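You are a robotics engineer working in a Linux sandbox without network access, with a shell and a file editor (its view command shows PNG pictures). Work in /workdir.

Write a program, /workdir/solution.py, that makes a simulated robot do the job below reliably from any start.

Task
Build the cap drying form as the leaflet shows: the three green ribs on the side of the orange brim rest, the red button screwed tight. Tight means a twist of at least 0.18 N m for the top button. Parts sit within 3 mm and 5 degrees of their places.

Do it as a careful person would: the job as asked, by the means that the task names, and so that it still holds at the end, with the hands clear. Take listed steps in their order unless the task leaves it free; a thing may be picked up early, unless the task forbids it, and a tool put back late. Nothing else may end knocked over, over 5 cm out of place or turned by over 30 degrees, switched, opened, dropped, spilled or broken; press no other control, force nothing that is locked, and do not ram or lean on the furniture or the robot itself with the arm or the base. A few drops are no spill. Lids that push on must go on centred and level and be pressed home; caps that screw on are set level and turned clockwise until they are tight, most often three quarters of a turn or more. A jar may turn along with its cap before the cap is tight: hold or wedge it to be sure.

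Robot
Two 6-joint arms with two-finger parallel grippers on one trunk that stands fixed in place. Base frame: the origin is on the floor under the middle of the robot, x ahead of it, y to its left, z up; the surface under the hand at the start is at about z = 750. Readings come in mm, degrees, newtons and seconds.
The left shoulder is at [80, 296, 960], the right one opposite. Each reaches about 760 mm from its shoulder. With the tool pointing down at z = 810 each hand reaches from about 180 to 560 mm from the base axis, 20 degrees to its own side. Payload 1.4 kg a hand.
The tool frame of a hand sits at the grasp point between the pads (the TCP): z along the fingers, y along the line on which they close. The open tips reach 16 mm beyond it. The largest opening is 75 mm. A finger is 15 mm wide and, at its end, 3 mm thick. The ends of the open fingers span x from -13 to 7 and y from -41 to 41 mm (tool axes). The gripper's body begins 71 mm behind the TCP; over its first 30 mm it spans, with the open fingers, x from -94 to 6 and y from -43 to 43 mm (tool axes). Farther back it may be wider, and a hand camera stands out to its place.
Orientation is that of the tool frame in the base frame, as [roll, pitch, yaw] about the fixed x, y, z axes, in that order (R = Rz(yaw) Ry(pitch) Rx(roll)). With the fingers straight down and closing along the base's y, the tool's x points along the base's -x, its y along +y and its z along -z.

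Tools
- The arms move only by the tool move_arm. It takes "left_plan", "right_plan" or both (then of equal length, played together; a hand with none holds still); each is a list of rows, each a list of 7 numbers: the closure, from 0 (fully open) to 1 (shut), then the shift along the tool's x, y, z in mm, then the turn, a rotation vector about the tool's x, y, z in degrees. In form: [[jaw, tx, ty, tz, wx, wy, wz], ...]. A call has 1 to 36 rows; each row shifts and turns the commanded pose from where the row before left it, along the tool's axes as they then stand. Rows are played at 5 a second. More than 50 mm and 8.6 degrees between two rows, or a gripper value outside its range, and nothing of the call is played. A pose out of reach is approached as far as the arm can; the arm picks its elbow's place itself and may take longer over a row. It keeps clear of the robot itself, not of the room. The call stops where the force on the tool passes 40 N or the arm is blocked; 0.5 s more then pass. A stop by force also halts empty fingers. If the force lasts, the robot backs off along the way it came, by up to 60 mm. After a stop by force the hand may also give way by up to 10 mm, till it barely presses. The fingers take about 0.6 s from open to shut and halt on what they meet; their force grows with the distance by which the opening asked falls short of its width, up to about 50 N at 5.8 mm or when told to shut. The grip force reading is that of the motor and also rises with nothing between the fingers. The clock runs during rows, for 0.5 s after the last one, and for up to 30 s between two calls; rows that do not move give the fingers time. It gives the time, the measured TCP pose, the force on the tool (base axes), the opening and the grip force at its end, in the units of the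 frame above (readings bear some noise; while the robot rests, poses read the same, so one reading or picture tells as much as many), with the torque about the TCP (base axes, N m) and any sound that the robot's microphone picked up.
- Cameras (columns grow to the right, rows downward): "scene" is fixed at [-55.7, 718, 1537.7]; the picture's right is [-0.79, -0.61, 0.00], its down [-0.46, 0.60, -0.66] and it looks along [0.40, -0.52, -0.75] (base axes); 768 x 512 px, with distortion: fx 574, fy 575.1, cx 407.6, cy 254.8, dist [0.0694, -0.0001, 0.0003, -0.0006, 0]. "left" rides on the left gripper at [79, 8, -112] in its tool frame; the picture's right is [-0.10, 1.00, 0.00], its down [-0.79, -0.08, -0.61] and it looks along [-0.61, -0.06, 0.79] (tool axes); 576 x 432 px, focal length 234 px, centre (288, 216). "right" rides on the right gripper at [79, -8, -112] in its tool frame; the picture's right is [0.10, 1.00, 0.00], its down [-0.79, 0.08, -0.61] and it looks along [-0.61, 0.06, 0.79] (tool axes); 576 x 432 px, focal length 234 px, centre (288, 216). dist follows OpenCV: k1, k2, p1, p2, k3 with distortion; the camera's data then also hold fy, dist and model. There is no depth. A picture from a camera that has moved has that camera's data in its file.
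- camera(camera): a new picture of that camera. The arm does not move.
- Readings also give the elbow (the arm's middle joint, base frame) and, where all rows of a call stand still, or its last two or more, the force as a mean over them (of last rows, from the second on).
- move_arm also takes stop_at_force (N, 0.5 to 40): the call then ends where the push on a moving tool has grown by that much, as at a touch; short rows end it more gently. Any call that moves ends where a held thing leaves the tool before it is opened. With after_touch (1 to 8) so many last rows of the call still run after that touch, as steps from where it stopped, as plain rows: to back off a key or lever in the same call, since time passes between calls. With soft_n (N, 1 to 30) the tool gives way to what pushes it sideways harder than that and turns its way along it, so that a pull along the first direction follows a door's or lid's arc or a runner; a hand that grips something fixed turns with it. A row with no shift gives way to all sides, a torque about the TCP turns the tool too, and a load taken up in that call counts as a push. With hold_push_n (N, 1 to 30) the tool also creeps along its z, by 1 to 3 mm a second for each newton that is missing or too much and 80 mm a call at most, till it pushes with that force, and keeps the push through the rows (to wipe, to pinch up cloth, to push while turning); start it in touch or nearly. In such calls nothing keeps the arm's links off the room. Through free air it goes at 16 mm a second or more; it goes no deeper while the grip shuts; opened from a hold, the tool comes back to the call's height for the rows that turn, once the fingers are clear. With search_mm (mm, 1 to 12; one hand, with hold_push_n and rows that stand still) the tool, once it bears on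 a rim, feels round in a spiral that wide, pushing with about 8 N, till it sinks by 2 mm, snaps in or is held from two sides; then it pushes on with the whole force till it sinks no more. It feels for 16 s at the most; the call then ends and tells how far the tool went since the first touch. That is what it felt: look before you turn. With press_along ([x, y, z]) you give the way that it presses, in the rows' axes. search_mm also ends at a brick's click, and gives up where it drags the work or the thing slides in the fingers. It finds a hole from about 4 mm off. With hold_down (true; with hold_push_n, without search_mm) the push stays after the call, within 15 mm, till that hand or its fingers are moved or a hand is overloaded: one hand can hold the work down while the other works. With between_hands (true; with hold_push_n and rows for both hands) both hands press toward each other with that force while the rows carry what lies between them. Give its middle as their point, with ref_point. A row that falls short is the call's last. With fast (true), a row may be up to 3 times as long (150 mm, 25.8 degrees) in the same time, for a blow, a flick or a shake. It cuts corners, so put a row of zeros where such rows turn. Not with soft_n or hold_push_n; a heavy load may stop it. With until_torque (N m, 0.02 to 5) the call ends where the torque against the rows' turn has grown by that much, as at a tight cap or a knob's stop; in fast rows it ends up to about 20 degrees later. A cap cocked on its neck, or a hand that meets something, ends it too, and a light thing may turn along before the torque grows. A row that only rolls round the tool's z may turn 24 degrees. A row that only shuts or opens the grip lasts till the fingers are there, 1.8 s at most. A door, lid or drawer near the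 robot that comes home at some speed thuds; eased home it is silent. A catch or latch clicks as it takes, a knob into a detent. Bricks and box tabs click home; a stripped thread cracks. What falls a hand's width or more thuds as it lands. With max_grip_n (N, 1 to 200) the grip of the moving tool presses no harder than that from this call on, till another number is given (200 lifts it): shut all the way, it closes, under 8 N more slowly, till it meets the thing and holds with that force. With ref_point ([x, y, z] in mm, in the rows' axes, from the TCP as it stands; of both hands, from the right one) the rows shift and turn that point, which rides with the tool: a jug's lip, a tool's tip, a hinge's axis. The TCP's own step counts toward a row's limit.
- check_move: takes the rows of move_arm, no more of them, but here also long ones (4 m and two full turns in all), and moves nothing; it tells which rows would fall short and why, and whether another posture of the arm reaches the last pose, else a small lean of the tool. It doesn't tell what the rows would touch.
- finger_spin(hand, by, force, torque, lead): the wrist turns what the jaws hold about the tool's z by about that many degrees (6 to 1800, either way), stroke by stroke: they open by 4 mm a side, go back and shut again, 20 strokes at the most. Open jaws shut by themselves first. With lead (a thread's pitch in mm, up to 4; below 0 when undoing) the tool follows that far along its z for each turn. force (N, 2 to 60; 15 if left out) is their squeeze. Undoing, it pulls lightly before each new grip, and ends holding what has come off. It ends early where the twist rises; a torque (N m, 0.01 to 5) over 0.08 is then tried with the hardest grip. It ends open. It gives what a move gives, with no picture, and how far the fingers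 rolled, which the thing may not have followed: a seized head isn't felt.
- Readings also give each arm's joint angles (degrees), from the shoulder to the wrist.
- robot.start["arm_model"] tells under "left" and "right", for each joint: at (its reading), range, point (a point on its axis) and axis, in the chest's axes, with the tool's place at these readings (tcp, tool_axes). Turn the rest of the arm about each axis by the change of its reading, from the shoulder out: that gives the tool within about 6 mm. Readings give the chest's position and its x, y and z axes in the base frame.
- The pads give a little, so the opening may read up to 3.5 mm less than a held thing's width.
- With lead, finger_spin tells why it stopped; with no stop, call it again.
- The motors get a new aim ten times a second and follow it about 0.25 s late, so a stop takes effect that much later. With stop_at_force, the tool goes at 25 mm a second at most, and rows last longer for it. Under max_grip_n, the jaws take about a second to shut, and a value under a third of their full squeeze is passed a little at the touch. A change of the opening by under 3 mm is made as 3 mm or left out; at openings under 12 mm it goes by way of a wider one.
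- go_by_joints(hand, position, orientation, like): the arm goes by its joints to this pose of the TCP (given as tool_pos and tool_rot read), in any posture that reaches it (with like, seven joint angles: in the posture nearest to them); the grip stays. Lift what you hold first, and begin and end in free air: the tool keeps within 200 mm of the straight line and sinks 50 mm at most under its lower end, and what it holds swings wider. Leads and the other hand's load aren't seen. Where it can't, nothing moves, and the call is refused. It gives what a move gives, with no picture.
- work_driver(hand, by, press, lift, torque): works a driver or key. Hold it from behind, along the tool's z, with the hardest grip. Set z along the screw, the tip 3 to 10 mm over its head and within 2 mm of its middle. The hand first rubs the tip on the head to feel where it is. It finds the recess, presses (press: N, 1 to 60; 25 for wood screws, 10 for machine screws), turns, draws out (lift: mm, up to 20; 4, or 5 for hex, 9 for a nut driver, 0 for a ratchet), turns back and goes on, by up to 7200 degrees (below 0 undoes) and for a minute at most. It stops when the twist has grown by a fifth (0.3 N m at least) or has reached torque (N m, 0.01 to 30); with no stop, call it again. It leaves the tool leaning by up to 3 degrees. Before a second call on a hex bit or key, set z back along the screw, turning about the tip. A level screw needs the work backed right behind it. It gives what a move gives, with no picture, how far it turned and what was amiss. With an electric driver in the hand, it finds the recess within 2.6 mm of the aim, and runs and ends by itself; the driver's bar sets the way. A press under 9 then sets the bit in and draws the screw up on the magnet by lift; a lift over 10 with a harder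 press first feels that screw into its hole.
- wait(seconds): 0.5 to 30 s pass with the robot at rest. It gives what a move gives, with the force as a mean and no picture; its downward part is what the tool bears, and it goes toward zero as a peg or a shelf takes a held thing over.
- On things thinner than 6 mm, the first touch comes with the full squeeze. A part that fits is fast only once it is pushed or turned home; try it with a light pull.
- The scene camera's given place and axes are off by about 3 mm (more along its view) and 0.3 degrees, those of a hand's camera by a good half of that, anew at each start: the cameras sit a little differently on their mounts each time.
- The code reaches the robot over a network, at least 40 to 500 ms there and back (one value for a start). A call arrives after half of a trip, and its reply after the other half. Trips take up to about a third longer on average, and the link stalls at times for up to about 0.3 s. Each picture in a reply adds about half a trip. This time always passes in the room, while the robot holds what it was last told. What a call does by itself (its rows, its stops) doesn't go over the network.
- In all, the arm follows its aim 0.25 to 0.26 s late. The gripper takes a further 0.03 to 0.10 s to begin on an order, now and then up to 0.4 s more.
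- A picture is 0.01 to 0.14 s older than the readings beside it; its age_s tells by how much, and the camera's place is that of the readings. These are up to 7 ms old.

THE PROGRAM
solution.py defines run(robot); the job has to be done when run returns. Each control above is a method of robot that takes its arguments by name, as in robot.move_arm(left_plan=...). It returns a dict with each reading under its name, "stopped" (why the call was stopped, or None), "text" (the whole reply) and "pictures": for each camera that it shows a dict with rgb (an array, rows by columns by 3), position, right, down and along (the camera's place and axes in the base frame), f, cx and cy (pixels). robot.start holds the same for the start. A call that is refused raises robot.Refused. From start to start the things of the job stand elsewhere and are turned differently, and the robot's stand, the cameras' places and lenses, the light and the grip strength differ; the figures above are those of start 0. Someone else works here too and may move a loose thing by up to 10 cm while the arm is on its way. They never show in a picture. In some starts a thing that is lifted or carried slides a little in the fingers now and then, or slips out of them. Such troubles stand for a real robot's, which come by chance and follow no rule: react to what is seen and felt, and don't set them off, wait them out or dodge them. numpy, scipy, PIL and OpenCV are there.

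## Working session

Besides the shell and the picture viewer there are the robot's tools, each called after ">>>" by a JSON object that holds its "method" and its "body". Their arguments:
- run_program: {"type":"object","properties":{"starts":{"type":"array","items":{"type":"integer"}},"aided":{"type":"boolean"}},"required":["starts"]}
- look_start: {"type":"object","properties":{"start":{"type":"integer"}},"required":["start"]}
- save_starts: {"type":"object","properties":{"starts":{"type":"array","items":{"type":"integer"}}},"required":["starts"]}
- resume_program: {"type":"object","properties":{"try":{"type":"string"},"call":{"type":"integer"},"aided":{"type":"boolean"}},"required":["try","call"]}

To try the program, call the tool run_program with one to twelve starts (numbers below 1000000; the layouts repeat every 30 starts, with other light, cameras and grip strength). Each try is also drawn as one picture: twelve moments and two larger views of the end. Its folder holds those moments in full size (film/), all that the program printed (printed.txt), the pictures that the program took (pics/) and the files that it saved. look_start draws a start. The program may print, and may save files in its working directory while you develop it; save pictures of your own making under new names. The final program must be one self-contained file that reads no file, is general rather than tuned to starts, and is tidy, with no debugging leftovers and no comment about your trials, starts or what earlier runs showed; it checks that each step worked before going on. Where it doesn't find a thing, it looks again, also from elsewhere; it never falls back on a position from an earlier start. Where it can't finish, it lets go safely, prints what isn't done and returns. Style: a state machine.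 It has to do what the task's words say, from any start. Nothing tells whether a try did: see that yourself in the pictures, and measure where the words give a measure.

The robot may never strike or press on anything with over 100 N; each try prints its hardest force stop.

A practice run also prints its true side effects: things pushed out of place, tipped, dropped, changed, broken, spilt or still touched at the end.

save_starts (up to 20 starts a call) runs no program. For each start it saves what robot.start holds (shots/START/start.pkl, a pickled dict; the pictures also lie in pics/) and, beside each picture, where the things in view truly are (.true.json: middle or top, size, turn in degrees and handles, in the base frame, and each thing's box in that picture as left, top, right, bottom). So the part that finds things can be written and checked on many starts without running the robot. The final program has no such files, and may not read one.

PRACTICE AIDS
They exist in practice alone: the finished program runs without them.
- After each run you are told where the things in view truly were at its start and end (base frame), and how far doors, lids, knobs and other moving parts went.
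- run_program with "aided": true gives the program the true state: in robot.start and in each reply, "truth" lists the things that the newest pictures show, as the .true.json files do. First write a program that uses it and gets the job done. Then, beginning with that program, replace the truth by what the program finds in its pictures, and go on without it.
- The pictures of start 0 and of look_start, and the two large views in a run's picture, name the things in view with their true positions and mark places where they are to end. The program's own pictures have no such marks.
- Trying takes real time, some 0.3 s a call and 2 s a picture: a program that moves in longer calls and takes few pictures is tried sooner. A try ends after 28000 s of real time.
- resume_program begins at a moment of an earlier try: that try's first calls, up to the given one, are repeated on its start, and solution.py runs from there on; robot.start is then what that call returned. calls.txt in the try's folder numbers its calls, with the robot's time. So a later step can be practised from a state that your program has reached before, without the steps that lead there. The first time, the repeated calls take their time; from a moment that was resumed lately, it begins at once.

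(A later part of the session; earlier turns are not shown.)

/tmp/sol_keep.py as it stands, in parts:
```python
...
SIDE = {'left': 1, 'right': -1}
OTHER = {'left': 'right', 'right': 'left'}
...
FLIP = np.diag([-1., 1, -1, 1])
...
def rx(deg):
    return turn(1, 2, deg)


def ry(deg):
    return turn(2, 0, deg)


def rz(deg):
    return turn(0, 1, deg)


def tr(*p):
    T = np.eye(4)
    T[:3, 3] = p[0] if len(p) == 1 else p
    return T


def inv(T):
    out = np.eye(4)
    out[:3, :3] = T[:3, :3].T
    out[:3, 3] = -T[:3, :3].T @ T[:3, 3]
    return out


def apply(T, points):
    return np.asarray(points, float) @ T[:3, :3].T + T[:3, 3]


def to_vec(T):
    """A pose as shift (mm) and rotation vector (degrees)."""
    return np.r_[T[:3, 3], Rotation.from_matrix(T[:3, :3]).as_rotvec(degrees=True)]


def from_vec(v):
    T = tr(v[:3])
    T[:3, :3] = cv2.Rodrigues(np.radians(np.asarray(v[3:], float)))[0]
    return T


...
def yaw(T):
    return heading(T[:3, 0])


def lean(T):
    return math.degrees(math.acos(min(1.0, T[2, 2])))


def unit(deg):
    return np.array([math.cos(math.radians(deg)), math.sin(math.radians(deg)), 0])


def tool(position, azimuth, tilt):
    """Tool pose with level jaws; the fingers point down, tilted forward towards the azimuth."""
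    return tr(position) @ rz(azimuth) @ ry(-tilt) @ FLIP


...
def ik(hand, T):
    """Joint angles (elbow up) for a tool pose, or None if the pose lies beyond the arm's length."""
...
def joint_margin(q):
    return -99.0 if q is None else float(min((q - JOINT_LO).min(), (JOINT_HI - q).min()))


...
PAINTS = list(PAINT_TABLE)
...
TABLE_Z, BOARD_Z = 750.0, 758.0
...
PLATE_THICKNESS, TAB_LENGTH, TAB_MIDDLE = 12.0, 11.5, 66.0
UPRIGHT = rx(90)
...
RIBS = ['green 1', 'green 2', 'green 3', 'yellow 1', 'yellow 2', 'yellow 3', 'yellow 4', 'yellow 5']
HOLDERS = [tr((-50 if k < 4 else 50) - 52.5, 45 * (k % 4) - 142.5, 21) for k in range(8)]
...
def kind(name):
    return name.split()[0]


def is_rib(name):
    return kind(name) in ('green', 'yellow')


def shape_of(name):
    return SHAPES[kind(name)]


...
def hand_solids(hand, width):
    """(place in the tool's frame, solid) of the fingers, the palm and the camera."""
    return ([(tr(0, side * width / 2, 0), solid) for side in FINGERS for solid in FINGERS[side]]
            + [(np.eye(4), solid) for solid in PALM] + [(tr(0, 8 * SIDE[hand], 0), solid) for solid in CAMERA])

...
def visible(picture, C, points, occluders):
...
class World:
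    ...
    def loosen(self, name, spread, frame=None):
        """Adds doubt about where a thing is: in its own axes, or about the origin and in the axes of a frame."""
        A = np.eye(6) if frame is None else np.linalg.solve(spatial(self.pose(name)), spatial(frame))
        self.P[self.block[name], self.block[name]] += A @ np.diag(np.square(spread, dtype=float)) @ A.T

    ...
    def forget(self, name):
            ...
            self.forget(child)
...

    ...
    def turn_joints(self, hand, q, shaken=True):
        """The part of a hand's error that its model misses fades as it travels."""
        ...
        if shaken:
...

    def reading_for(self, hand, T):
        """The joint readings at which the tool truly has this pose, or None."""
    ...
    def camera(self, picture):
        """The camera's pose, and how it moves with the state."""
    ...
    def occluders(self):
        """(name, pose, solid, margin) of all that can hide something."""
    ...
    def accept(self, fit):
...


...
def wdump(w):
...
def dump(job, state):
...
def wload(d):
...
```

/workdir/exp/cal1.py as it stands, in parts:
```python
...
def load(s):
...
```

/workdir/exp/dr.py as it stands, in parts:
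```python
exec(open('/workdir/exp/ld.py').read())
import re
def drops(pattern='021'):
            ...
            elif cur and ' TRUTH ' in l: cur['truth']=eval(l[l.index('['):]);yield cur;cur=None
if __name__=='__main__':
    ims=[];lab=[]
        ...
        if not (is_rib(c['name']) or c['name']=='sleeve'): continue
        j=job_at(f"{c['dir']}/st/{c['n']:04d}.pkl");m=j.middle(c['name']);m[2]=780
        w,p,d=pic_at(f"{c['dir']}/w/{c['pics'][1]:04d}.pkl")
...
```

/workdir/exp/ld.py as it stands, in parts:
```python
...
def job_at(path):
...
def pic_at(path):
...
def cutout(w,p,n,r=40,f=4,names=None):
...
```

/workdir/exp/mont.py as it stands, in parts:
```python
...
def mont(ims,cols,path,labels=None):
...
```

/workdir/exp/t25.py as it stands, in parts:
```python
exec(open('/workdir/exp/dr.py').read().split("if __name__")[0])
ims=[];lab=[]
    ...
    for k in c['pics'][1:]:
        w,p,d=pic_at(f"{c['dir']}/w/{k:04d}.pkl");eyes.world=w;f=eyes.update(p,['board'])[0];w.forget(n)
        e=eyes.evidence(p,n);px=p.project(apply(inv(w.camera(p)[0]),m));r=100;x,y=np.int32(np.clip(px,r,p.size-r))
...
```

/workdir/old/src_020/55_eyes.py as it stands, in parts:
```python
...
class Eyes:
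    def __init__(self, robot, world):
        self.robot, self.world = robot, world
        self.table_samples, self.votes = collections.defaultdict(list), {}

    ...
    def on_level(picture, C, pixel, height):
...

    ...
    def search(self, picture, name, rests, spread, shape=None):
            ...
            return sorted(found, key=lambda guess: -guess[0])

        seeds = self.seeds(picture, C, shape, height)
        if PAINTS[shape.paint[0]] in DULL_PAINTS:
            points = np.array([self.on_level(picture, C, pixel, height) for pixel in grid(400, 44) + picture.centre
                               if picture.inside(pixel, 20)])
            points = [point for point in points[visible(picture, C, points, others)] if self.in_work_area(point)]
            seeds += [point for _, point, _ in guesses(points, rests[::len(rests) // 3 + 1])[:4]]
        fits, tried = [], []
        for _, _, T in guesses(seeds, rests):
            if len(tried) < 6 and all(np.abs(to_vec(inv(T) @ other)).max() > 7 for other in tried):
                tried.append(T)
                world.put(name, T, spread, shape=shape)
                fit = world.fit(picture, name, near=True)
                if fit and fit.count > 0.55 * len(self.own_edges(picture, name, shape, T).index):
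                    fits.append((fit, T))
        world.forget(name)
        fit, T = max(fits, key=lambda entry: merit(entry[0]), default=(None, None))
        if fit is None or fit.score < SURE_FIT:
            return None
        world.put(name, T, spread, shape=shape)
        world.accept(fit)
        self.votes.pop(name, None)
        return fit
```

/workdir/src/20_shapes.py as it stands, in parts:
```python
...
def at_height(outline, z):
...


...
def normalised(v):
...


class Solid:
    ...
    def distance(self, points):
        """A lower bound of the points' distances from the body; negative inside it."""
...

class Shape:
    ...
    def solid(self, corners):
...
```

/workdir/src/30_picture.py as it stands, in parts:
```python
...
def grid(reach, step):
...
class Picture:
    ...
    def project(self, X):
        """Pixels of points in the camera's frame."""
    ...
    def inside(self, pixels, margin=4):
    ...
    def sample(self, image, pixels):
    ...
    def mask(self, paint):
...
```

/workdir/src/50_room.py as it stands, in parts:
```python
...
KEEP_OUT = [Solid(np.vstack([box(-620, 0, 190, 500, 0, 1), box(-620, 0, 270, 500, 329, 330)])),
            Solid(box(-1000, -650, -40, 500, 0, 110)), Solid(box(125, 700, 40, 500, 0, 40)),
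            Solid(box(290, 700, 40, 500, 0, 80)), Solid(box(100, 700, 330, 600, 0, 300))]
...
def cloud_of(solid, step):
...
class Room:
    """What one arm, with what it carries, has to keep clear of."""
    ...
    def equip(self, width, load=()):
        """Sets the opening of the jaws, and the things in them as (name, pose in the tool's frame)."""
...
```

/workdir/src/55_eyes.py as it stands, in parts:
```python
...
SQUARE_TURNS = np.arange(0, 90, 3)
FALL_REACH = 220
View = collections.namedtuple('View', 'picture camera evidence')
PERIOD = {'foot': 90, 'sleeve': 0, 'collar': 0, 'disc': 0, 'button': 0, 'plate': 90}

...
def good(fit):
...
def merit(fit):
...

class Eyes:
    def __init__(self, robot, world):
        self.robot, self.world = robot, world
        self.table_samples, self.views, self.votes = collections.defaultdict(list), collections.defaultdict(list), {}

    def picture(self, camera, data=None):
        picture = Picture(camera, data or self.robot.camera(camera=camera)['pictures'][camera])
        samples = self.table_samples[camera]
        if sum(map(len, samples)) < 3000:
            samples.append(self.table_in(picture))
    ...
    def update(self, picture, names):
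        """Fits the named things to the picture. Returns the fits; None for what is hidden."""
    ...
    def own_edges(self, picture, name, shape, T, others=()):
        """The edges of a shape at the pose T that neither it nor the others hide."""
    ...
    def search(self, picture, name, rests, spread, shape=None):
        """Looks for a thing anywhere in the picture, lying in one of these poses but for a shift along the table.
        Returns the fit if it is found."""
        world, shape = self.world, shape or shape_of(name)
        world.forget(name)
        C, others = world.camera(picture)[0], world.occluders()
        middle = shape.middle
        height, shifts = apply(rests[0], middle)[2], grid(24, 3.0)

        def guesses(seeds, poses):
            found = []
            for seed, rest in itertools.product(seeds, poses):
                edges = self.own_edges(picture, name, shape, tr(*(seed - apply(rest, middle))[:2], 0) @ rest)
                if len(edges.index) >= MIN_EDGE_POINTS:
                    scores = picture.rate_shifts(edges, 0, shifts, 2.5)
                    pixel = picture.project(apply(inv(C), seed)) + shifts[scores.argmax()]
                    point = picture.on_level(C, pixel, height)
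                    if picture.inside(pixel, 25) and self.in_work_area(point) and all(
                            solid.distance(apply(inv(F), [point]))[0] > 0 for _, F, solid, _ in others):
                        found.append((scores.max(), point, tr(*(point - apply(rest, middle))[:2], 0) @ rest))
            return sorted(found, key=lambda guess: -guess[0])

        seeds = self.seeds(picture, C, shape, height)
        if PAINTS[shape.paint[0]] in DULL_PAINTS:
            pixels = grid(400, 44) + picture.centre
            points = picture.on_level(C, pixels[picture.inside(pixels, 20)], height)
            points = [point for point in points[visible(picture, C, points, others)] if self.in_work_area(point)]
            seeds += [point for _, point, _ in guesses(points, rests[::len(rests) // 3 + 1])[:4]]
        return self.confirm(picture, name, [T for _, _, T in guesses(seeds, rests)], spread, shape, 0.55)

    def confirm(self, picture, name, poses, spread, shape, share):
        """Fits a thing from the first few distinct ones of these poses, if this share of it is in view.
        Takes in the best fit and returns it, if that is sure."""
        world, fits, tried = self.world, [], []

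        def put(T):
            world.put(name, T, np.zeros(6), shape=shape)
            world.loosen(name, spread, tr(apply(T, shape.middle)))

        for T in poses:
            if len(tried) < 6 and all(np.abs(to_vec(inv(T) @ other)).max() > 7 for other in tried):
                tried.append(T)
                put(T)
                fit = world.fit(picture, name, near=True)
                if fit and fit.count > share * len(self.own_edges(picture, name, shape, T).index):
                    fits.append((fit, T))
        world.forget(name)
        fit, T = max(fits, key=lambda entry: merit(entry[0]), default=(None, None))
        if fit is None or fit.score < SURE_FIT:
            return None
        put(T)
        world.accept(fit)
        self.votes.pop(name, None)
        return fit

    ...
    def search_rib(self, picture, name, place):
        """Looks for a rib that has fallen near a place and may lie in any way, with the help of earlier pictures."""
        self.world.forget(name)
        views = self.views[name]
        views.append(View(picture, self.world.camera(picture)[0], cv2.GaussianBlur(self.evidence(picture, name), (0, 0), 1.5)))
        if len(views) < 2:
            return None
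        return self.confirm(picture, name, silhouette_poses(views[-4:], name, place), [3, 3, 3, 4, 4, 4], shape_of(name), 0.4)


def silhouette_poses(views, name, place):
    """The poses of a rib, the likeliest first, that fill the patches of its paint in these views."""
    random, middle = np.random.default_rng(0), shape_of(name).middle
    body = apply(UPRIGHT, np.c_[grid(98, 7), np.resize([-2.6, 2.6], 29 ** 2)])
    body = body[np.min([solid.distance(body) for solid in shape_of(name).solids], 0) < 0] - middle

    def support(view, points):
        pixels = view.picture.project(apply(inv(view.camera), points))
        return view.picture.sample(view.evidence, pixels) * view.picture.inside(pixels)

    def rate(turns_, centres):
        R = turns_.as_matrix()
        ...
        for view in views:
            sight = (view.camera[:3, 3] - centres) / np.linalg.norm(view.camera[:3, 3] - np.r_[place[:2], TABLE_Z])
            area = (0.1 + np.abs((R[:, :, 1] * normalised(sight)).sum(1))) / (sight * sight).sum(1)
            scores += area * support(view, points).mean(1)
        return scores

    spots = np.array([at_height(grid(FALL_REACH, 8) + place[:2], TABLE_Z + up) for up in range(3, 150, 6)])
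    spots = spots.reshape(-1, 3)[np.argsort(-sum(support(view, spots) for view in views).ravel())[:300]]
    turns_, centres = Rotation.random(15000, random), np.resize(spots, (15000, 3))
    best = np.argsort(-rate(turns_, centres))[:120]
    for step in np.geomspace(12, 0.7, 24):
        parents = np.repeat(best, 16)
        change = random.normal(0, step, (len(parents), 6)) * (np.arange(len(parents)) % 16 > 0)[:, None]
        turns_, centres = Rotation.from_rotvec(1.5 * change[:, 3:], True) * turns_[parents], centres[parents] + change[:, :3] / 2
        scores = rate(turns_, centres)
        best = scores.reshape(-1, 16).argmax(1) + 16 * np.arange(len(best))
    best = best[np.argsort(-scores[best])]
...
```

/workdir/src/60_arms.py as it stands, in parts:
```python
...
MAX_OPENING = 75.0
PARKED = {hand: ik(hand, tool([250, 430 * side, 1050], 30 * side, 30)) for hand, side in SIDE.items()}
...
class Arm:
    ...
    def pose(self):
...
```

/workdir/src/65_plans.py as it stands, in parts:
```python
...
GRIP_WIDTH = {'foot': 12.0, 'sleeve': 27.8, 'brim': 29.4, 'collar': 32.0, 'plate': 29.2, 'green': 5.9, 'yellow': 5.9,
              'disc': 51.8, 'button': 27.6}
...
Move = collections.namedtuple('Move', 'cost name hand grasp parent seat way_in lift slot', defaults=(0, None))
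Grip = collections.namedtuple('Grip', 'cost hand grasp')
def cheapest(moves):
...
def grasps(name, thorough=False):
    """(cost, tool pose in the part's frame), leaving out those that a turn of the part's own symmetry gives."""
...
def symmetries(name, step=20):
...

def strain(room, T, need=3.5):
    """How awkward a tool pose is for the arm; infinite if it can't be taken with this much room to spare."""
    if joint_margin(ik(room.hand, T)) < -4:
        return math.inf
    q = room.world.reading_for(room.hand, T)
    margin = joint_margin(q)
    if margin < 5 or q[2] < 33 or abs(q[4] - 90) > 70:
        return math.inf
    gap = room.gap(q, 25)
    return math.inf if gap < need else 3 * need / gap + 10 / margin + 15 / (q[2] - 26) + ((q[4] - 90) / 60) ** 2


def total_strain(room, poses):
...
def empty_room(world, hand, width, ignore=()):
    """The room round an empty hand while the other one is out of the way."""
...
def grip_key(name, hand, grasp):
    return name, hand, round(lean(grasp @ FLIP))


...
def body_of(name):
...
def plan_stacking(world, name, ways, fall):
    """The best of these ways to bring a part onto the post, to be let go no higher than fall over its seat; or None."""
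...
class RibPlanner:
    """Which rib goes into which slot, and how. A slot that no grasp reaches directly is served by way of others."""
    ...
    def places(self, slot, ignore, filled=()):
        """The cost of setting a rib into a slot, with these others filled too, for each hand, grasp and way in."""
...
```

View /workdir/v/m.png

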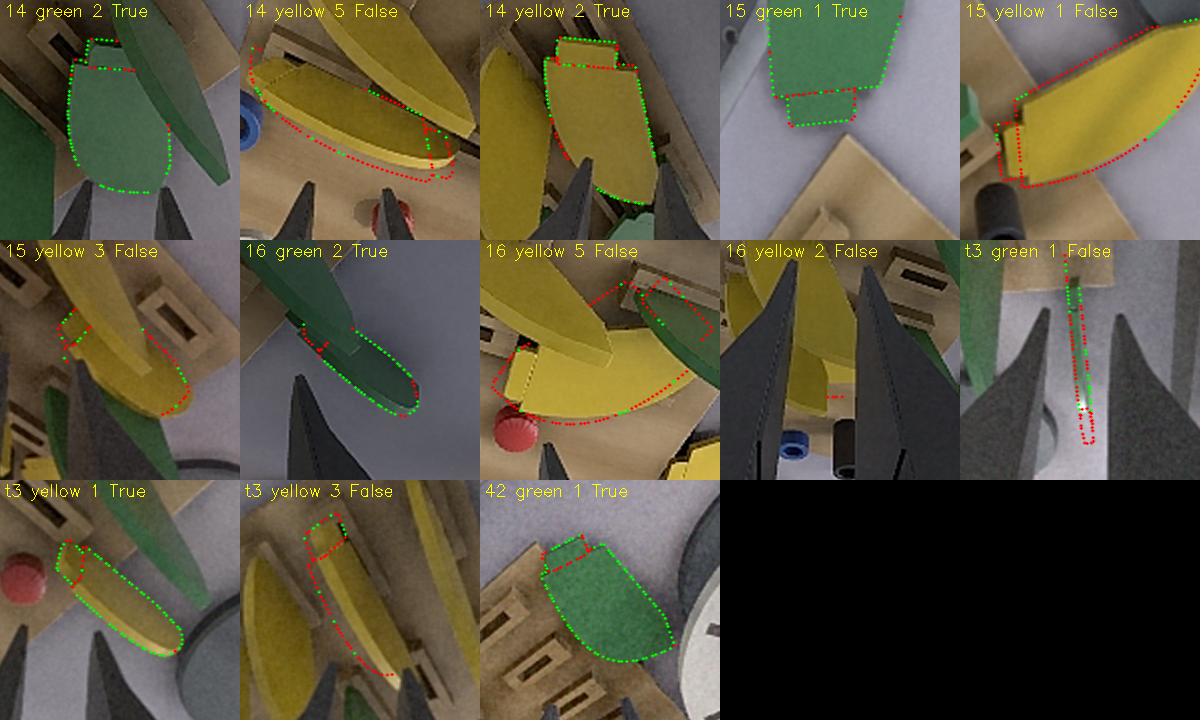

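```bash
cd /workdir; export OMP_NUM_THREADS=1 OPENBLAS_NUM_THREADS=1
python3 - <<'E'
s=open('src/55_eyes.py').read()
old=s[s.index("    body = apply(UPRIGHT, np.c_[grid(98, 7)"):s.index("    def support(")]
new='''    body = apply(UPRIGHT, np.c_[grid(98, 4.9), np.resize([-3, 3], 41 ** 2)]) @ ry(25)[:3, :3]
    body = body[np.min([solid.distance(body) for solid in shape_of(name).solids], 0) < 1.5] - middle

'''
s=s.replace(old,new).replace("grid(98, 4.9), np.resize([-3, 3], 41 ** 2)","grid(130, 5), np.resize([-3, 3], 53 ** 2)")
s=s.replace("Rotation.random(15000, random), np.resize(spots, (15000, 3))","Rotation.random(9000, random), np.resize(spots, (9000, 3))")
s=s.replace("[3, 3, 3, 4, 4, 4]","[4, 4, 4, 5, 5, 5]").replace("if len(tried) < 6 and","if len(tried) < 8 and")
open('src/55_eyes.py','w').write(s)
E
python3 exp/t24.py 321
```

```text
14 green 2 (0.68, 70) [318. -35. 771.] [-1.   2.3  1.2] normal z -0.95 low 749.8 6.5
14 yellow 5 (0.76, 92) [ 403. -153.  793.] [ 0.9  1.4 -3.3] normal z -0.01 low 764.0 6.2
14 yellow 2 (0.74, 91) [ 286. -136.  778.] [-2.  -0.6  4.1] normal z -1.0 low 773.8 5.6
15 green 1 (0.69, 63) [260. 124. 757.] [-1.5  1.3  4.4] normal z 1.0 low 752.7 6.0
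15 yellow 1 None [479.  99. 768.] [-3.4 -0.6  2.8] normal z -1.0 low 762.8 8.5
15 yellow 3 (0.7, 42) [354.  20. 781.] [ 2.1  2.5 -2. ] normal z -0.41 low 757.1 6.0
16 green 2 (0.84, 60) [353. -23. 775.] [-0.9  3.4 -0.1] normal z -0.01 low 747.8 6.3
16 yellow 5 None [ 442. -163.  793.] [-10.2 -13.   18.5] normal z 0.91 low 767.9 8.7
16 yellow 2 None [ 450. -163.  783.] [ -1.7 -12.8   8.9] normal z 0.9 low 764.1 8.1
t3 green 1 none
t3 yellow 1 (0.84, 80) [360.  -6. 781.] [-0.3  0.8 -0.1] normal z 0.0 low 750.8 6.2
t3 yellow 3 (0.8, 44) [ 267. -149.  782.] [  4.3   5.3 -13.7] normal z -0.02 low 757.3 5.7
42 green 1 (0.77, 93) [309. 149. 761.] [-2.4  1.1  1.7] normal z -0.98 low 752.3 5.2
```

View /workdir/v/m.png

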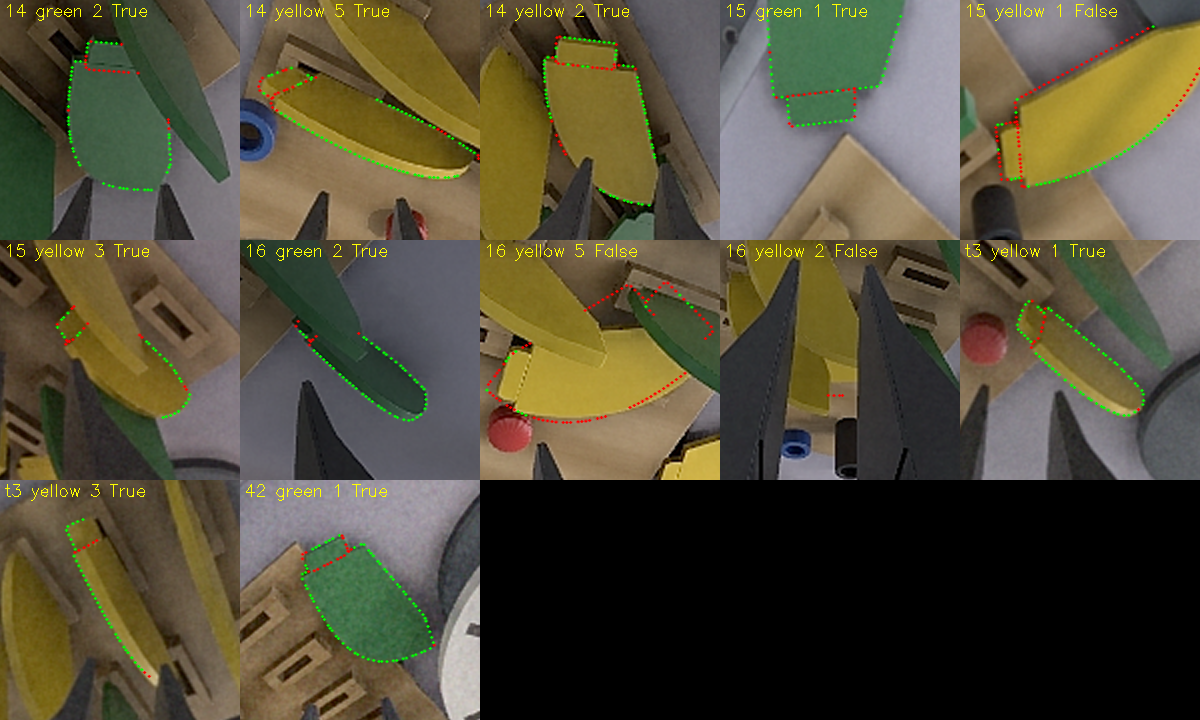

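```bash
cd /workdir; export OMP_NUM_THREADS=1 OPENBLAS_NUM_THREADS=1
python3 - <<'E'
s=open('src/55_eyes.py').read()
o=open('old/src_020/55_eyes.py').read()
a=s.index("        return self.confirm(picture, name, [T for _, _, T in guesses");
s=s[:a]+o[o.index("        fits, tried = [], []"):].replace("""        fits, tried = [], []
        for _, _, T in guesses(seeds, rests):
            if len(tried) < 6 and all(np.abs(to_vec(inv(T) @ other)).max() > 7 for other in tried):
                tried.append(T)
                world.put(name, T, spread, shape=shape)
                fit = world.fit(picture, name, near=True)
                if fit and fit.count > 0.55 * len(self.own_edges(picture, name, shape, T).index):
                    fits.append((fit, T))
""","""        fits = []
        for T in distinct((T for _, _, T in guesses(seeds, rests)), 6):
            world.put(name, T, spread, shape=shape)
            fit = world.fit(picture, name, near=True)
            if fit and fit.count > 0.55 * len(self.own_edges(picture, name, shape, T).index):
                fits.append((fit, T))
""")
s=s.replace("FALL_REACH = 220\nView = collections.namedtuple('View', 'picture camera evidence')\n","")
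s=s.replace("self.table_samples, self.views, self.votes = collections.defaultdict(list), collections.defaultdict(list), {}","self.table_samples, self.votes = collections.defaultdict(list), {}")
s=s.replace('''class Eyes:
''','''def distinct(poses, count):
    """The first few of these poses that clearly differ."""
    kept = []
    for T in poses:
        if len(kept) < count and all(np.abs(to_vec(inv(T) @ other)).max() > 7 for other in kept):
            kept.append(T)
    return kept


class Eyes:
''')
open('src/55_eyes.py','w').write(s)
open('src/57_fallen.py','w').write('''

# ---------------------------------------------------------------- finding a rib that has fallen and may lie in any way

FALL_REACH = 220


class View:
    """A picture in which a rib is looked for, with what was believed when it was taken."""

    def __init__(self, world, picture, name):
        self.world, self.picture, self.camera = world.twin(), picture, world.camera(picture)[0]
        bodies = world.occluders() + [('leaflet', world.pose('board'), KEEP_OUT[0], 0)]
        points = picture.on_level(self.camera, np.indices(picture.size).T.reshape(-1, 2), TABLE_Z)
        bare = visible(picture, self.camera, points, [body for body in bodies if body[0] != 'board'])
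        alone = visible(picture, self.camera, points, [(*body[:3], 2.5) for body in bodies if kind(body[0]) in (kind(name), 'leaflet')])
        shown = cv2.erode(picture.mask(PAINTS.index(kind(name))), None).ravel()
        evidence = shown * alone - (1 - shown) * np.maximum(bare, 0.15)
        self.evidence = cv2.GaussianBlur(np.float32(evidence).reshape(picture.size[::-1]), (0, 0), 1.5)

    def support(self, points):
        """1 for points where the rib's paint shows and nothing known explains it, -1 where it surely isn't."""
        pixels = self.picture.project(apply(inv(self.camera), points))
        return self.picture.sample(self.evidence, pixels) * self.picture.inside(pixels)


def silhouette_poses(views, name, place):
    """The poses of a rib near a place, the likeliest first, that fill the patches of its paint in these views."""
    random, middle = np.random.default_rng(0), shape_of(name).middle
    body = grid(130, 5)
    body = apply(ry(25) @ UPRIGHT, np.c_[body, np.resize([-3, 3], len(body))])
    body = body[np.min([solid.distance(body) for solid in shape_of(name).solids], 0) < 0.5] - middle

    def rate(turns_, centres):
        R = turns_.as_matrix()
        points = body @ R.transpose(0, 2, 1) + centres[:, None]
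        scores = -0.02 * (TABLE_Z - points[..., 2].min(1)).clip(0)
        for view in views:
            sight = (view.camera[:3, 3] - centres) / np.linalg.norm(view.camera[:3, 3] - np.r_[place[:2], TABLE_Z])
            area = (0.1 + np.abs((R[:, :, 1] * normalised(sight)).sum(1))) / (sight * sight).sum(1)
            scores += area * view.support(points).mean(1)
        return scores

    spots = np.array([at_height(grid(FALL_REACH, 8) + place[:2], TABLE_Z + up) for up in range(3, 150, 6)])
    spots = spots.reshape(-1, 3)[np.argsort(-sum(view.support(spots) for view in views).ravel())[:300]]
    turns_, centres = Rotation.random(9000, random), np.resize(spots, (9000, 3))
    best = np.argsort(-rate(turns_, centres))[:120]
    for step in np.geomspace(12, 0.7, 24):
        parents = np.repeat(best, 16)
        change = random.normal(0, step, (len(parents), 6)) * (np.arange(len(parents)) % 16 > 0)[:, None]
        turns_, centres = Rotation.from_rotvec(1.5 * change[:, 3:], True) * turns_[parents], centres[parents] + change[:, :3] / 2
        scores = rate(turns_, centres)
        best = scores.reshape(-1, 16).argmax(1) + 16 * np.arange(len(best))
    return distinct((from_vec(np.r_[centres[k], turns_[k].as_rotvec(True)]) @ tr(-middle)
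                     for k in sorted(best, key=lambda k: -scores[k]) if scores[k] > max(0.8 * scores.max(), 0.1)), 10)


def fit_views(views, name, T):
    """Fits a rib to one view after the other. Returns how well it fits them, its pose and the covariance of that."""
    cover, fits = None, []
    for view in views:
        twin = view.world.twin()
        twin.put(name, T, np.zeros(6))
        block = twin.block[name]
        if cover is None:
            twin.loosen(name, [4, 4, 4, 5, 5, 5], tr(apply(T, shape_of(name).middle)))
        else:
            twin.P[block, block] = cover
        fit = twin.fit(view.picture, name, near=True)
        if good(fit):
            twin.accept(fit)
        fits += [fit] if fit else []
        T, cover = twin.pose(name), twin.P[block, block]
    return sum(merit(fit) * fit.count for fit in fits) / (10 + sum(fit.count for fit in fits)), T, cover
''')
E
cat > exp/t24.py <<'E'
exec(open('/workdir/exp/dr.py').read().split("if __name__")[0])
ims=[];lab=[];out=[]
use=[int(a) for a in sys.argv[1]]
cases=[c for c in drops() if is_rib(c['name'])]
for c in cases:
    j=job_at(f"{c['dir']}/st/{c['n']:04d}.pkl");c['m']=j.middle(c['name']);c['use']=[c['pics'][k if k<3 else -1] for k in use if k==3 or k<len(c['pics'])-1]
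cases.append(dict(dir='/workdir/runs/020_start42',name='green 1',m=np.array([265,83,900.]),use=[247,269,293],truth=[('',[311,148,759])]))
for c in cases:
    eyes=Eyes(None,None);n=c['name'];t=time.time();views=[]
    for k in c['use']:
        w,p,d=pic_at(f"{c['dir']}/w/{k:04d}.pkl");eyes.world=w;eyes.update(p,['board']);w.forget(n);views.append(View(w,p,n))
    P=silhouette_poses(views,n,c['m']);F=[fit_views(views[::-1],n,T) for T in P]
    if F:
        sc,T,cov=max(F,key=lambda f:f[0]);w.put(n,T,np.zeros(6));w.P[w.block[n],w.block[n]]=cov
        mid=apply(T,[52.2,0,40.5]);e=min((np.subtract(mid,t[1]) for t in c['truth']),key=np.linalg.norm)
        print(c['dir'][-2:],n,np.array([f[0] for f in F]),e.round(1),'nz',T[2,1].round(2),'low',apply(T,body_of(n))[:,2].min().round(1),np.sqrt(np.diag(cov)).round(1),round(time.time()-t))
        ims.append(cutout(w,p,n,60,2.5 and 2));lab.append(f"{c['dir'][-2:]} {n} {sc:.2f}")
        out.append((c['dir'],n,wdump(w),sc))
    else: print(c['dir'][-2:],n,'none')
mont(ims,5,'/workdir/v/m.png',lab);pickle.dump(out,open('/tmp/fallen.pkl','wb'))
E
python3 exp/t24.py 321
```

```text
14 green 2 [0.72 0.73 0.72 0.26 0.36 0.28 0.3  0.28 0.32 0.29] [-0.6  2.   0.3] nz -0.96 low 749.5 [0.9 1.7 0.9 0.6 0.3 0.9] 7
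14 yellow 5 [0.45 0.44 0.37 0.39 0.49 0.45 0.51 0.5  0.38 0.4 ] [ 3.2 -7.4 -5.9] nz -0.01 low 762.2 [1.6 1.1 1.8 0.6 1.5 0.5] 7
14 yellow 2 [0.74 0.4  0.47 0.39 0.47 0.4  0.41 0.45 0.43] [-1.1  0.4  1.7] nz -1.0 low 772.5 [1.  1.7 0.9 0.7 0.3 0.9] 6
15 green 1 [0.71 0.29 0.27 0.42 0.38 0.39 0.42 0.27 0.38 0.67] [-1.1  1.4  2.6] nz 1.0 low 752.3 [0.9 1.5 1.  0.6 0.3 1.1] 7
15 yellow 1 [0.63 0.61 0.27 0.4  0.34 0.32 0.34 0.47 0.42 0.45] [-0.9  1.1  2.5] nz -0.99 low 761.2 [1.2 1.4 1.1 0.7 0.5 0.7] 7
15 yellow 3 [0.34 0.65 0.35 0.37 0.36 0.39 0.35 0.4  0.37 0.34] [0.1 0.7 0.5] nz -0.32 low 758.8 [1.1 1.2 1.  0.4 0.5 0.6] 7
16 green 2 [0.47 0.77 0.63 0.46 0.78 0.35 0.46 0.35 0.38 0.35] [-1.3  1.1  0.8] nz -0.01 low 750.2 [1.1 1.  1.2 0.3 0.7 0.3] 7
16 yellow 5 [0.26 0.18 0.29 0.33 0.26 0.39 0.34 0.32 0.4  0.33] [  1.1 -11.2  11.5] nz -0.94 low 761.6 [2.5 4.4 3.4 2.6 1.8 2.8] 7
16 yellow 2 [0.28 0.25 0.23 0.27 0.22 0.24 0.22 0.31 0.31 0.28] [ -1.8 -16.9  15.8] nz -0.71 low 749.1 [2.  2.8 3.7 1.2 0.8 3.7] 6
t3 green 1 [0.36] [-1.1 -8.6 35.6] nz -0.07 low 748.5 [4.6 1.2 5.5 0.4 4.6 0.5] 6
t3 yellow 1 [0.79 0.78 0.78 0.47 0.74 0.45 0.53 0.43 0.52 0.42] [-0.7  0.5  1. ] nz 0.0 low 751.7 [2.  1.2 1.3 0.3 0.8 0.4] 7
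t3 yellow 3 [0.71 0.54 0.62 0.72 0.48 0.41 0.38 0.74 0.58 0.61] [ 1.   0.9 -1.3] nz -0.02 low 769.0 [1.7 1.2 2.3 0.5 1.5 0.4] 6
42 green 1 [0.74 0.47 0.35 0.39 0.36] [-1.9  0.9  1.4] nz -0.97 low 750.8 [1.3 1.4 1.1 0.5 0.4 0.6] 6
```

```bash
cd /workdir; export OMP_NUM_THREADS=1 OPENBLAS_NUM_THREADS=1
python3 - <<'E'
s=open('src/65_plans.py').read()
def rep(a,b,n=1):
    global s
    assert s.count(a)>=1,a
    s=s.replace(a,b)
rep('''    q = room.world.reading_for(room.hand, T)
    margin = joint_margin(q)
    if margin < 5 or q[2] < 33 or abs(q[4] - 90) > 70:
        return math.inf
    gap = room.gap(q, 25)
    return math.inf if gap < need else 3 * need / gap + 10 / margin + 15 / (q[2] - 26) + ((q[4] - 90) / 60) ** 2
''','''    q = room.world.reading_for(room.hand, T)
    gap = room.gap(q, 25) if contortion(q) < math.inf else 0
    return math.inf if gap < need else 3 * need / gap + contortion(q)
''')
rep('''def strain(room, T, need=3.5):''','''def contortion(q):
    """How awkward a posture is; infinite near the ends of the arm's range."""
    margin = joint_margin(q)
    if margin < 5 or q[2] < 33 or abs(q[4] - 90) > 70:
        return math.inf
    return 10 / margin + 15 / (q[2] - 26) + ((q[4] - 90) / 60) ** 2


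def strain(room, T, need=3.5):''')
rep('''    return name, hand, round(lean(grasp @ FLIP))''','''    return name, hand, round(lean(grasp @ FLIP)), round(grasp[2, 3] / 10)''')
open('src/65_plans.py','w').write(s)
open('src/66_rescue.py','w').write('''

# ---------------------------------------------------------------- taking up what has fallen over

RIB_SLANT = math.degrees(math.atan2(22.5, 65.9))
# Lines along which the jaws can close on a rib's edges: middle (x, z), slant and length.
EDGE_LINES = {'green': (54.0, 47.2, RIB_SLANT, 57.4), 'yellow': (55.0, 36.5, RIB_SLANT, 52.2), 'tab': (TAB_MIDDLE, -9.5, 0, 30.0)}
END_FOR_END = {name: tr(0, 0, height) @ rx(180) for name, height in (('sleeve', 49.5), ('collar', 15.5), ('disc', 9.6))}
MEETING_POINTS = [(330, -40, 1030), (390, 20, 1090), (420, -100, 1000), (310, 40, 1130)]
APPROACH, DETOUR_COST = 45.0, 100.0


def has_fallen(world, name):
    return world.parent[name] is None and (is_rib(name) or lean(world.pose(name)) > 30)


def by_edges(name, grasp):
    return is_rib(name) and abs(grasp[1, 1]) < 0.5


def grip_width(name, grasp):
    if by_edges(name, grasp):
        return EDGE_LINES['tab' if grasp[2, 3] < 10 else kind(name)][3]
    return GRIP_WIDTH[kind(name)]


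def face_grasps(name):
    """Grasps of a rib's faces from all round its outline."""
    solid, steps = shape_of(name).solids[0], np.arange(70)
    for azimuth, tilt, aside in itertools.product((0, 180), range(0, 360, 15), (-18, 0, 18)):
        T = tool([52, 0, 42], azimuth, tilt) @ tr(aside, 0, 0)
        depth = (solid.distance(T[:3, 3] - np.outer(steps, T[:3, 2])) < 0).sum()
        yield abs(aside) / 18, T @ tr(0, 0, 12 - depth)


def edge_grasps(name):
    """Grasps of a rib's edges from either side, with the fingertips level with its far face or beyond that."""
    for line, aside in ((kind(name), 0), (kind(name), 14), (kind(name), -14), ('tab', 0)):
        x, z, slant, _ = EDGE_LINES[line]
        for side, turn_, tilt, beyond in itertools.product((90, -90), (90, -90), range(-45, 61, 15), (2.5, 7)):
            frame = tr(x, 0, z) @ ry(-slant) @ tr(0, 0, aside) @ rx(side) @ rz(turn_)
            point = [1 - 16 * unit(tilt)[1], 0, unit(abs(tilt)) @ [16, 7 if tilt > 0 else 5, 0] - beyond]
            yield 2 + abs(aside) / 14 + 3 * (line == 'tab') + (1 + abs(tilt) / 15) * 2.5 / beyond, frame @ tool(point, 0, tilt)


def any_grasps(name):
    """(cost, tool pose in the part's frame) for a part that may lie in any way."""
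    if is_rib(name):
        return [*face_grasps(name), *edge_grasps(name)]
    heights = shape_of(name).middle[2] + np.array([0, -13, 13] if name == 'sleeve' else [0])
    return [(7 / beyond, tool([0, 0, height], azimuth, tilt) @ tr(0, 0, beyond - 16)) for height, azimuth, tilt, beyond
            in itertools.product(heights, range(0, 360, 90 if name in ('brim', 'plate') else 10), range(0, 360, 15), (7, 3))]


def approach_strain(room, name, pose, grasp, need):
    """How awkward it is to come to a grasp along the fingers."""
    room.equip(min(grip_width(name, grasp) + 18, MAX_OPENING))
    T = pose @ grasp
    return total_strain(room, [(T @ tr(0, 0, -back), least) for back, least in ((3, need), (20, need), (APPROACH, 2 * need))])


def onward_grips(world, name, slots):
    """The usual grips of a part, each with the cost of bringing the part on with it. Slots come with their own costs."""
    if is_rib(name):
        planner = RibPlanner(world, name, collections.Counter())
        costs = np.min([planner.places(slot, name).min(2) + cost for slot, cost in slots.items()], 0)
        return ([Grip(cost + more, hand, grasp) for hand, row in zip(SIDE, costs) for (cost, grasp), more in zip(grasps(name), row)
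                 if more < math.inf]
                + [Grip(DETOUR_COST + grasp[2, 3], hand, grasp) for hand in SIDE for _, grasp in face_grasps(name) if grasp[2, 3] < 22])
    found = []
    for hand, (cost, grasp) in itertools.product(SIDE, grasps(name)):
        move = plan_stacking(world, name, [Grip(cost, hand, grasp)], math.inf)
        found += [Grip(move.cost if move else DETOUR_COST, hand, end @ S @ grasp) for S in symmetries(name, 45)
                  for end in (np.eye(4), END_FOR_END.get(name, np.eye(4)))]
    return found


def hands_apart(name, giver, taker):
    """How far a hand that takes a part over keeps from the one that holds it."""
    solids = hand_solids(taker.hand, grip_width(name, taker.grasp) + 18)
    points = apply(inv(giver.grasp) @ taker.grasp, np.vstack([apply(T, cloud_of(solid, 10)) for T, solid in solids]))
    return min(solid.distance(apply(inv(T), points)).min() for T, solid in hand_solids(giver.hand, grip_width(name, giver.grasp)))


def plan_handover(world, name, giver, onward, failed):
    """The best way for the other hand to take over a part that is held with the grip giver; or None.
    The move's seat is where the part is held out."""
    hand, side, options = OTHER[giver.hand], SIDE[giver.hand], []
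    offers = [tool(point, -side * azimuth, tilt) @ rz(roll) for point, azimuth, tilt, roll
              in itertools.product(MEETING_POINTS, (0, 30, 60, 90), (0, 25, 50, 75, 100), range(-90, 91, 30))]
    offers = [(cost, T @ inv(giver.grasp)) for T in offers for cost in [contortion(ik(giver.hand, T))] if cost < 3]
    takers = sorted((grip for grip in onward if grip.hand == hand), key=lambda grip: grip.cost)
    apart = ((grip, hands_apart(name, giver, grip)) for grip in takers)
    for grip, gap in itertools.islice(((grip, gap) for grip, gap in apart if gap > 8), 24):
        cost = grip.cost + 100 / gap + 4 * failed[grip_key(name, hand, grip.grasp)]
        options += sorted((Move(cost + more + 2 * contortion(ik(hand, pose @ grip.grasp)), name, hand, grip.grasp, None, pose, None)
                           for more, pose in offers), key=lambda move: move.cost)[:6]
    for move in sorted((move for move in options if move.cost < math.inf), key=lambda move: move.cost):
        twin, T = world.twin(), move.seat @ giver.grasp
        twin.put(name, world.pose(giver.hand) @ inv(giver.grasp), np.zeros(6), giver.hand)
        twin.width[giver.hand] = grip_width(name, giver.grasp)
        if total_strain(Room(twin, giver.hand, [hand]), [(T, 25), (T @ tr(0, 0, -APPROACH), 20)]) < math.inf:
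            twin.turn_joints(giver.hand, twin.reading_for(giver.hand, T))
            if approach_strain(Room(twin, hand, load=[]), name, move.seat, move.grasp, 5) < math.inf:
                return move
    return None


def plan_rescue(world, name, onward, failed):
    """The best way to take up a part that has fallen over, such that the other hand can take it over; or None."""
    pose, found = world.pose(name), []
    for hand in SIDE:
        room = empty_room(world, hand, 0)
        found += [Grip(cost + 4 * failed[grip_key(name, hand, grasp)] + approach_strain(room, name, pose, grasp, 2), hand, grasp)
                  for cost, grasp in any_grasps(name)
                  if (pose @ grasp)[2, 2] < -0.3 and joint_margin(ik(hand, pose @ grasp)) > 0]
    moves = []
    for hand in SIDE:
        for grip in sorted((grip for grip in found if grip.hand == hand and grip.cost < math.inf), key=lambda grip: grip.cost)[:6]:
            after = plan_handover(world, name, grip, onward, failed)
            moves.append(after and Move(grip.cost + after.cost / 10, name, hand, grip.grasp, None, None, None))
    return cheapest(moves)
''')
E
cat > exp/t26.py <<'E'
exec(open('/workdir/exp/ld.py').read())
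for d,n,wd,sc in pickle.load(open('/tmp/fallen.pkl','rb')):
    if sc<0.6: continue
    w=wload(wd);t=time.time()
    if '42' not in d:
        # a world at the rib stage with the rib laid as it fell
        rel=inv(w.pose('board'))@w.pose(n);w=job_at('/workdir/runs/020_start42/st/0200.pkl').world if len(sys.argv)<2 else job_at(sys.argv[1]).world
        for r,H in zip(RIBS,HOLDERS): w.put(r,w.pose('board')@H,np.zeros(6),'board')
        w.put(n,w.pose('board')@rel,np.zeros(6))
    for h in SIDE: w.turn_joints(h,PARKED[h])
    on=onward_grips(w,n,{k:0 for k in (range(8) if '42' not in d else [0,1,2,3,4,7])});t1=time.time()
    m=plan_rescue(w,n,on,collections.Counter());t2=time.time()
    if not m: print(d[-2:],n,'no rescue',w.pose(n)[:3,3].round(),round(t2-t));continue
    h=plan_handover(w,n,Grip(0,m.hand,m.grasp),on,collections.Counter())
    print(d[-2:],n,m.hand,round(m.cost,1),'edges' if by_edges(n,m.grasp) else 'faces',m.grasp[:3,3].round(),'tilt',round(lean(w.pose(n)@m.grasp@FLIP)),'->',round(h.cost,1),h.grasp[:3,3].round(),round(lean(h.grasp@FLIP)),(h.seat@h.grasp)[:3,3].round(),'apart',round(hands_apart(n,m,h)),round(t1-t),round(t2-t1))
E
python3 exp/t26.py
```

```text
14 green 2 no rescue [255. 135. 766.] 1
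14 yellow 2 right 11.8 edges [ 66. -10. -16.] tilt 30 -> 7.3 [50.  0. 74.] 10 [ 273.  119. 1162.] apart 59 0 1
15 green 1 no rescue [273. 184. 755.] 0
15 yellow 1 left 20.8 edges [ 55. -14.  36.] tilt 6 -> 123.0 [77.  0.  7.] 120 [ 286.   13. 1142.] apart 10 0 1
15 yellow 3 no rescue [283.  50. 724.] 0
16 green 2 no rescue [299. 157. 714.] 0
t3 yellow 1 no rescue [409. 121. 723.] 1
t3 yellow 3 right 5.1 faces [72. -0. 37.] tilt 32 -> 13.2 [50.  0. 74.] 10 [ 304.   83. 1137.] apart 13 0 4
42 green 1 right 15.7 edges [ 60. -14.  29.] tilt 19 -> 10.9 [50.  0. 74.] 0 [ 287.   81. 1139.] apart 22 0 0
```

```bash
cd /workdir; export OMP_NUM_THREADS=1 OPENBLAS_NUM_THREADS=1
cat > exp/t27.py <<'E'
exec(open('/workdir/exp/ld.py').read())
def count(w,n):
    pose=w.pose(n);out=[]
    for hand in SIDE:
        room=empty_room(w,hand,0)
        out.append(sum(approach_strain(room,n,pose,g,2)<math.inf for c,g in any_grasps(n) if (pose@g)[2,2]<-0.3 and joint_margin(ik(hand,pose@g))>0))
    return out
for d,n,wd,sc in pickle.load(open('/tmp/fallen.pkl','rb')):
    if sc<0.6: continue
    w=wload(wd);rel=inv(w.pose('board'))@w.pose(n);row=[]
    for base in sys.argv[1:]:
        w=job_at(base).world
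        for r,H in zip(RIBS,HOLDERS): w.put(r,w.pose('board')@H,np.zeros(6),'board')
        w.put(n,w.pose('board')@rel,np.zeros(6))
        a=w.twin();a.put('foot',tr(0,120,0)@a.pose('foot'),np.zeros(6))
        b=w.twin();c=a.twin()
        for r in RIBS:
            if r!=n and (kind(r)=='green' or kind(n)=='yellow'): b.forget(r);c.forget(r)
        row.append([count(x,n) for x in (w,a,b,c)])
    print(d[-2:],n,apply(rel,[52,0,42]).round(),'nz',rel[2,1].round(2),*row)
for base in sys.argv[1:]:
    w=job_at(base).world;print((inv(w.pose('board'))@w.pose('foot'))[:3,3].round(),w.pose('board')[:3,3].round(),round(yaw(w.pose('board'))),round(yaw(inv(w.pose('board'))@w.pose('brim'))))
E
grep -h "STATE pick green" runs/020_start31/log.txt | head -1; python3 exp/t27.py runs/020_start42/st/0200.pkl runs/020_start31/st/$(printf %04d $(grep -h "STATE pick green" runs/020_start31/log.txt | head -1 | cut -c1-4)).pkl
```

```text
 198   600 === STATE pick green 2 right tilt30 lift0 slot5 cost8.4 cpu32
14 green 2 [-85. -88.  19.] nz -0.96 [[0, 0], [np.int64(2), 0], [np.int64(8), np.int64(4)], [np.int64(38), np.int64(11)]] [[0, 0], [np.int64(4), np.int64(2)], [np.int64(13), np.int64(6)], [np.int64(47), np.int64(21)]]
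14 yellow 2 [  13. -121.   25.] nz -1.0 [[np.int64(4), np.int64(2)], [np.int64(4), np.int64(2)], [np.int64(24), np.int64(28)], [np.int64(35), np.int64(28)]] [[0, np.int64(8)], [0, np.int64(8)], [np.int64(6), np.int64(44)], [np.int64(12), np.int64(48)]]
15 green 1 [-145. -200.    5.] nz 1.0 [[0, 0], [0, 0], [np.int64(1), np.int64(0)], [np.int64(1), np.int64(0)]] [[np.int64(2), np.int64(3)], [np.int64(10), np.int64(7)], [np.int64(6), np.int64(8)], [np.int64(14), np.int64(12)]]
15 yellow 1 [-121.   23.   18.] nz -0.99 [[np.int64(6), 0], [np.int64(34), 0], [np.int64(17), np.int64(5)], [np.int64(47), np.int64(11)]] [[np.int64(8), np.int64(2)], [np.int64(8), np.int64(2)], [np.int64(8), np.int64(7)], [np.int64(8), np.int64(7)]]
15 yellow 3 [ -39. -107.   33.] nz -0.32 [[0, 0], [0, 0], [np.int64(5), np.int64(12)], [np.int64(12), np.int64(12)]] [[0, 0], [0, 0], [0, np.int64(26)], [np.int64(5), np.int64(27)]]
16 green 2 [-146. -107.   27.] nz -0.0 [[0, 0], [np.int64(4), np.int64(4)], [np.int64(3), 0], [np.int64(11), np.int64(4)]] [[0, 0], [np.int64(2), np.int64(9)], [np.int64(1), 0], [np.int64(6), np.int64(9)]]
t3 yellow 1 [-114.    1.   32.] nz 0.01 [[np.int64(1), 0], [np.int64(9), 0], [np.int64(7), np.int64(5)], [np.int64(15), np.int64(7)]] [[np.int64(4), np.int64(2)], [np.int64(10), np.int64(5)], [np.int64(4), np.int64(15)], [np.int64(10), np.int64(18)]]
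t3 yellow 3 [ 32. -95.  43.] nz -0.01 [[np.int64(8), np.int64(15)], [np.int64(11), np.int64(15)], [np.int64(9), np.int64(18)], [np.int64(16), np.int64(18)]] [[np.int64(2), np.int64(28)], [np.int64(4), np.int64(28)], [np.int64(3), np.int64(34)], [np.int64(8), np.int64(37)]]
42 green 1 [-112.  -95.   11.] nz -0.97 [[0, 0], [0, 0], [0, np.int64(1)], [np.int64(3), np.int64(1)]] [[np.int64(0), np.int64(0)], [np.int64(1), np.int64(2)], [np.int64(0), np.int64(0)], [np.int64(7), np.int64(8)]]
[-222.  -35.    1.] [412.  40. 749.] -88 82
[-245. -101.    1.] [ 461. -171.  749.] -90 -130
```

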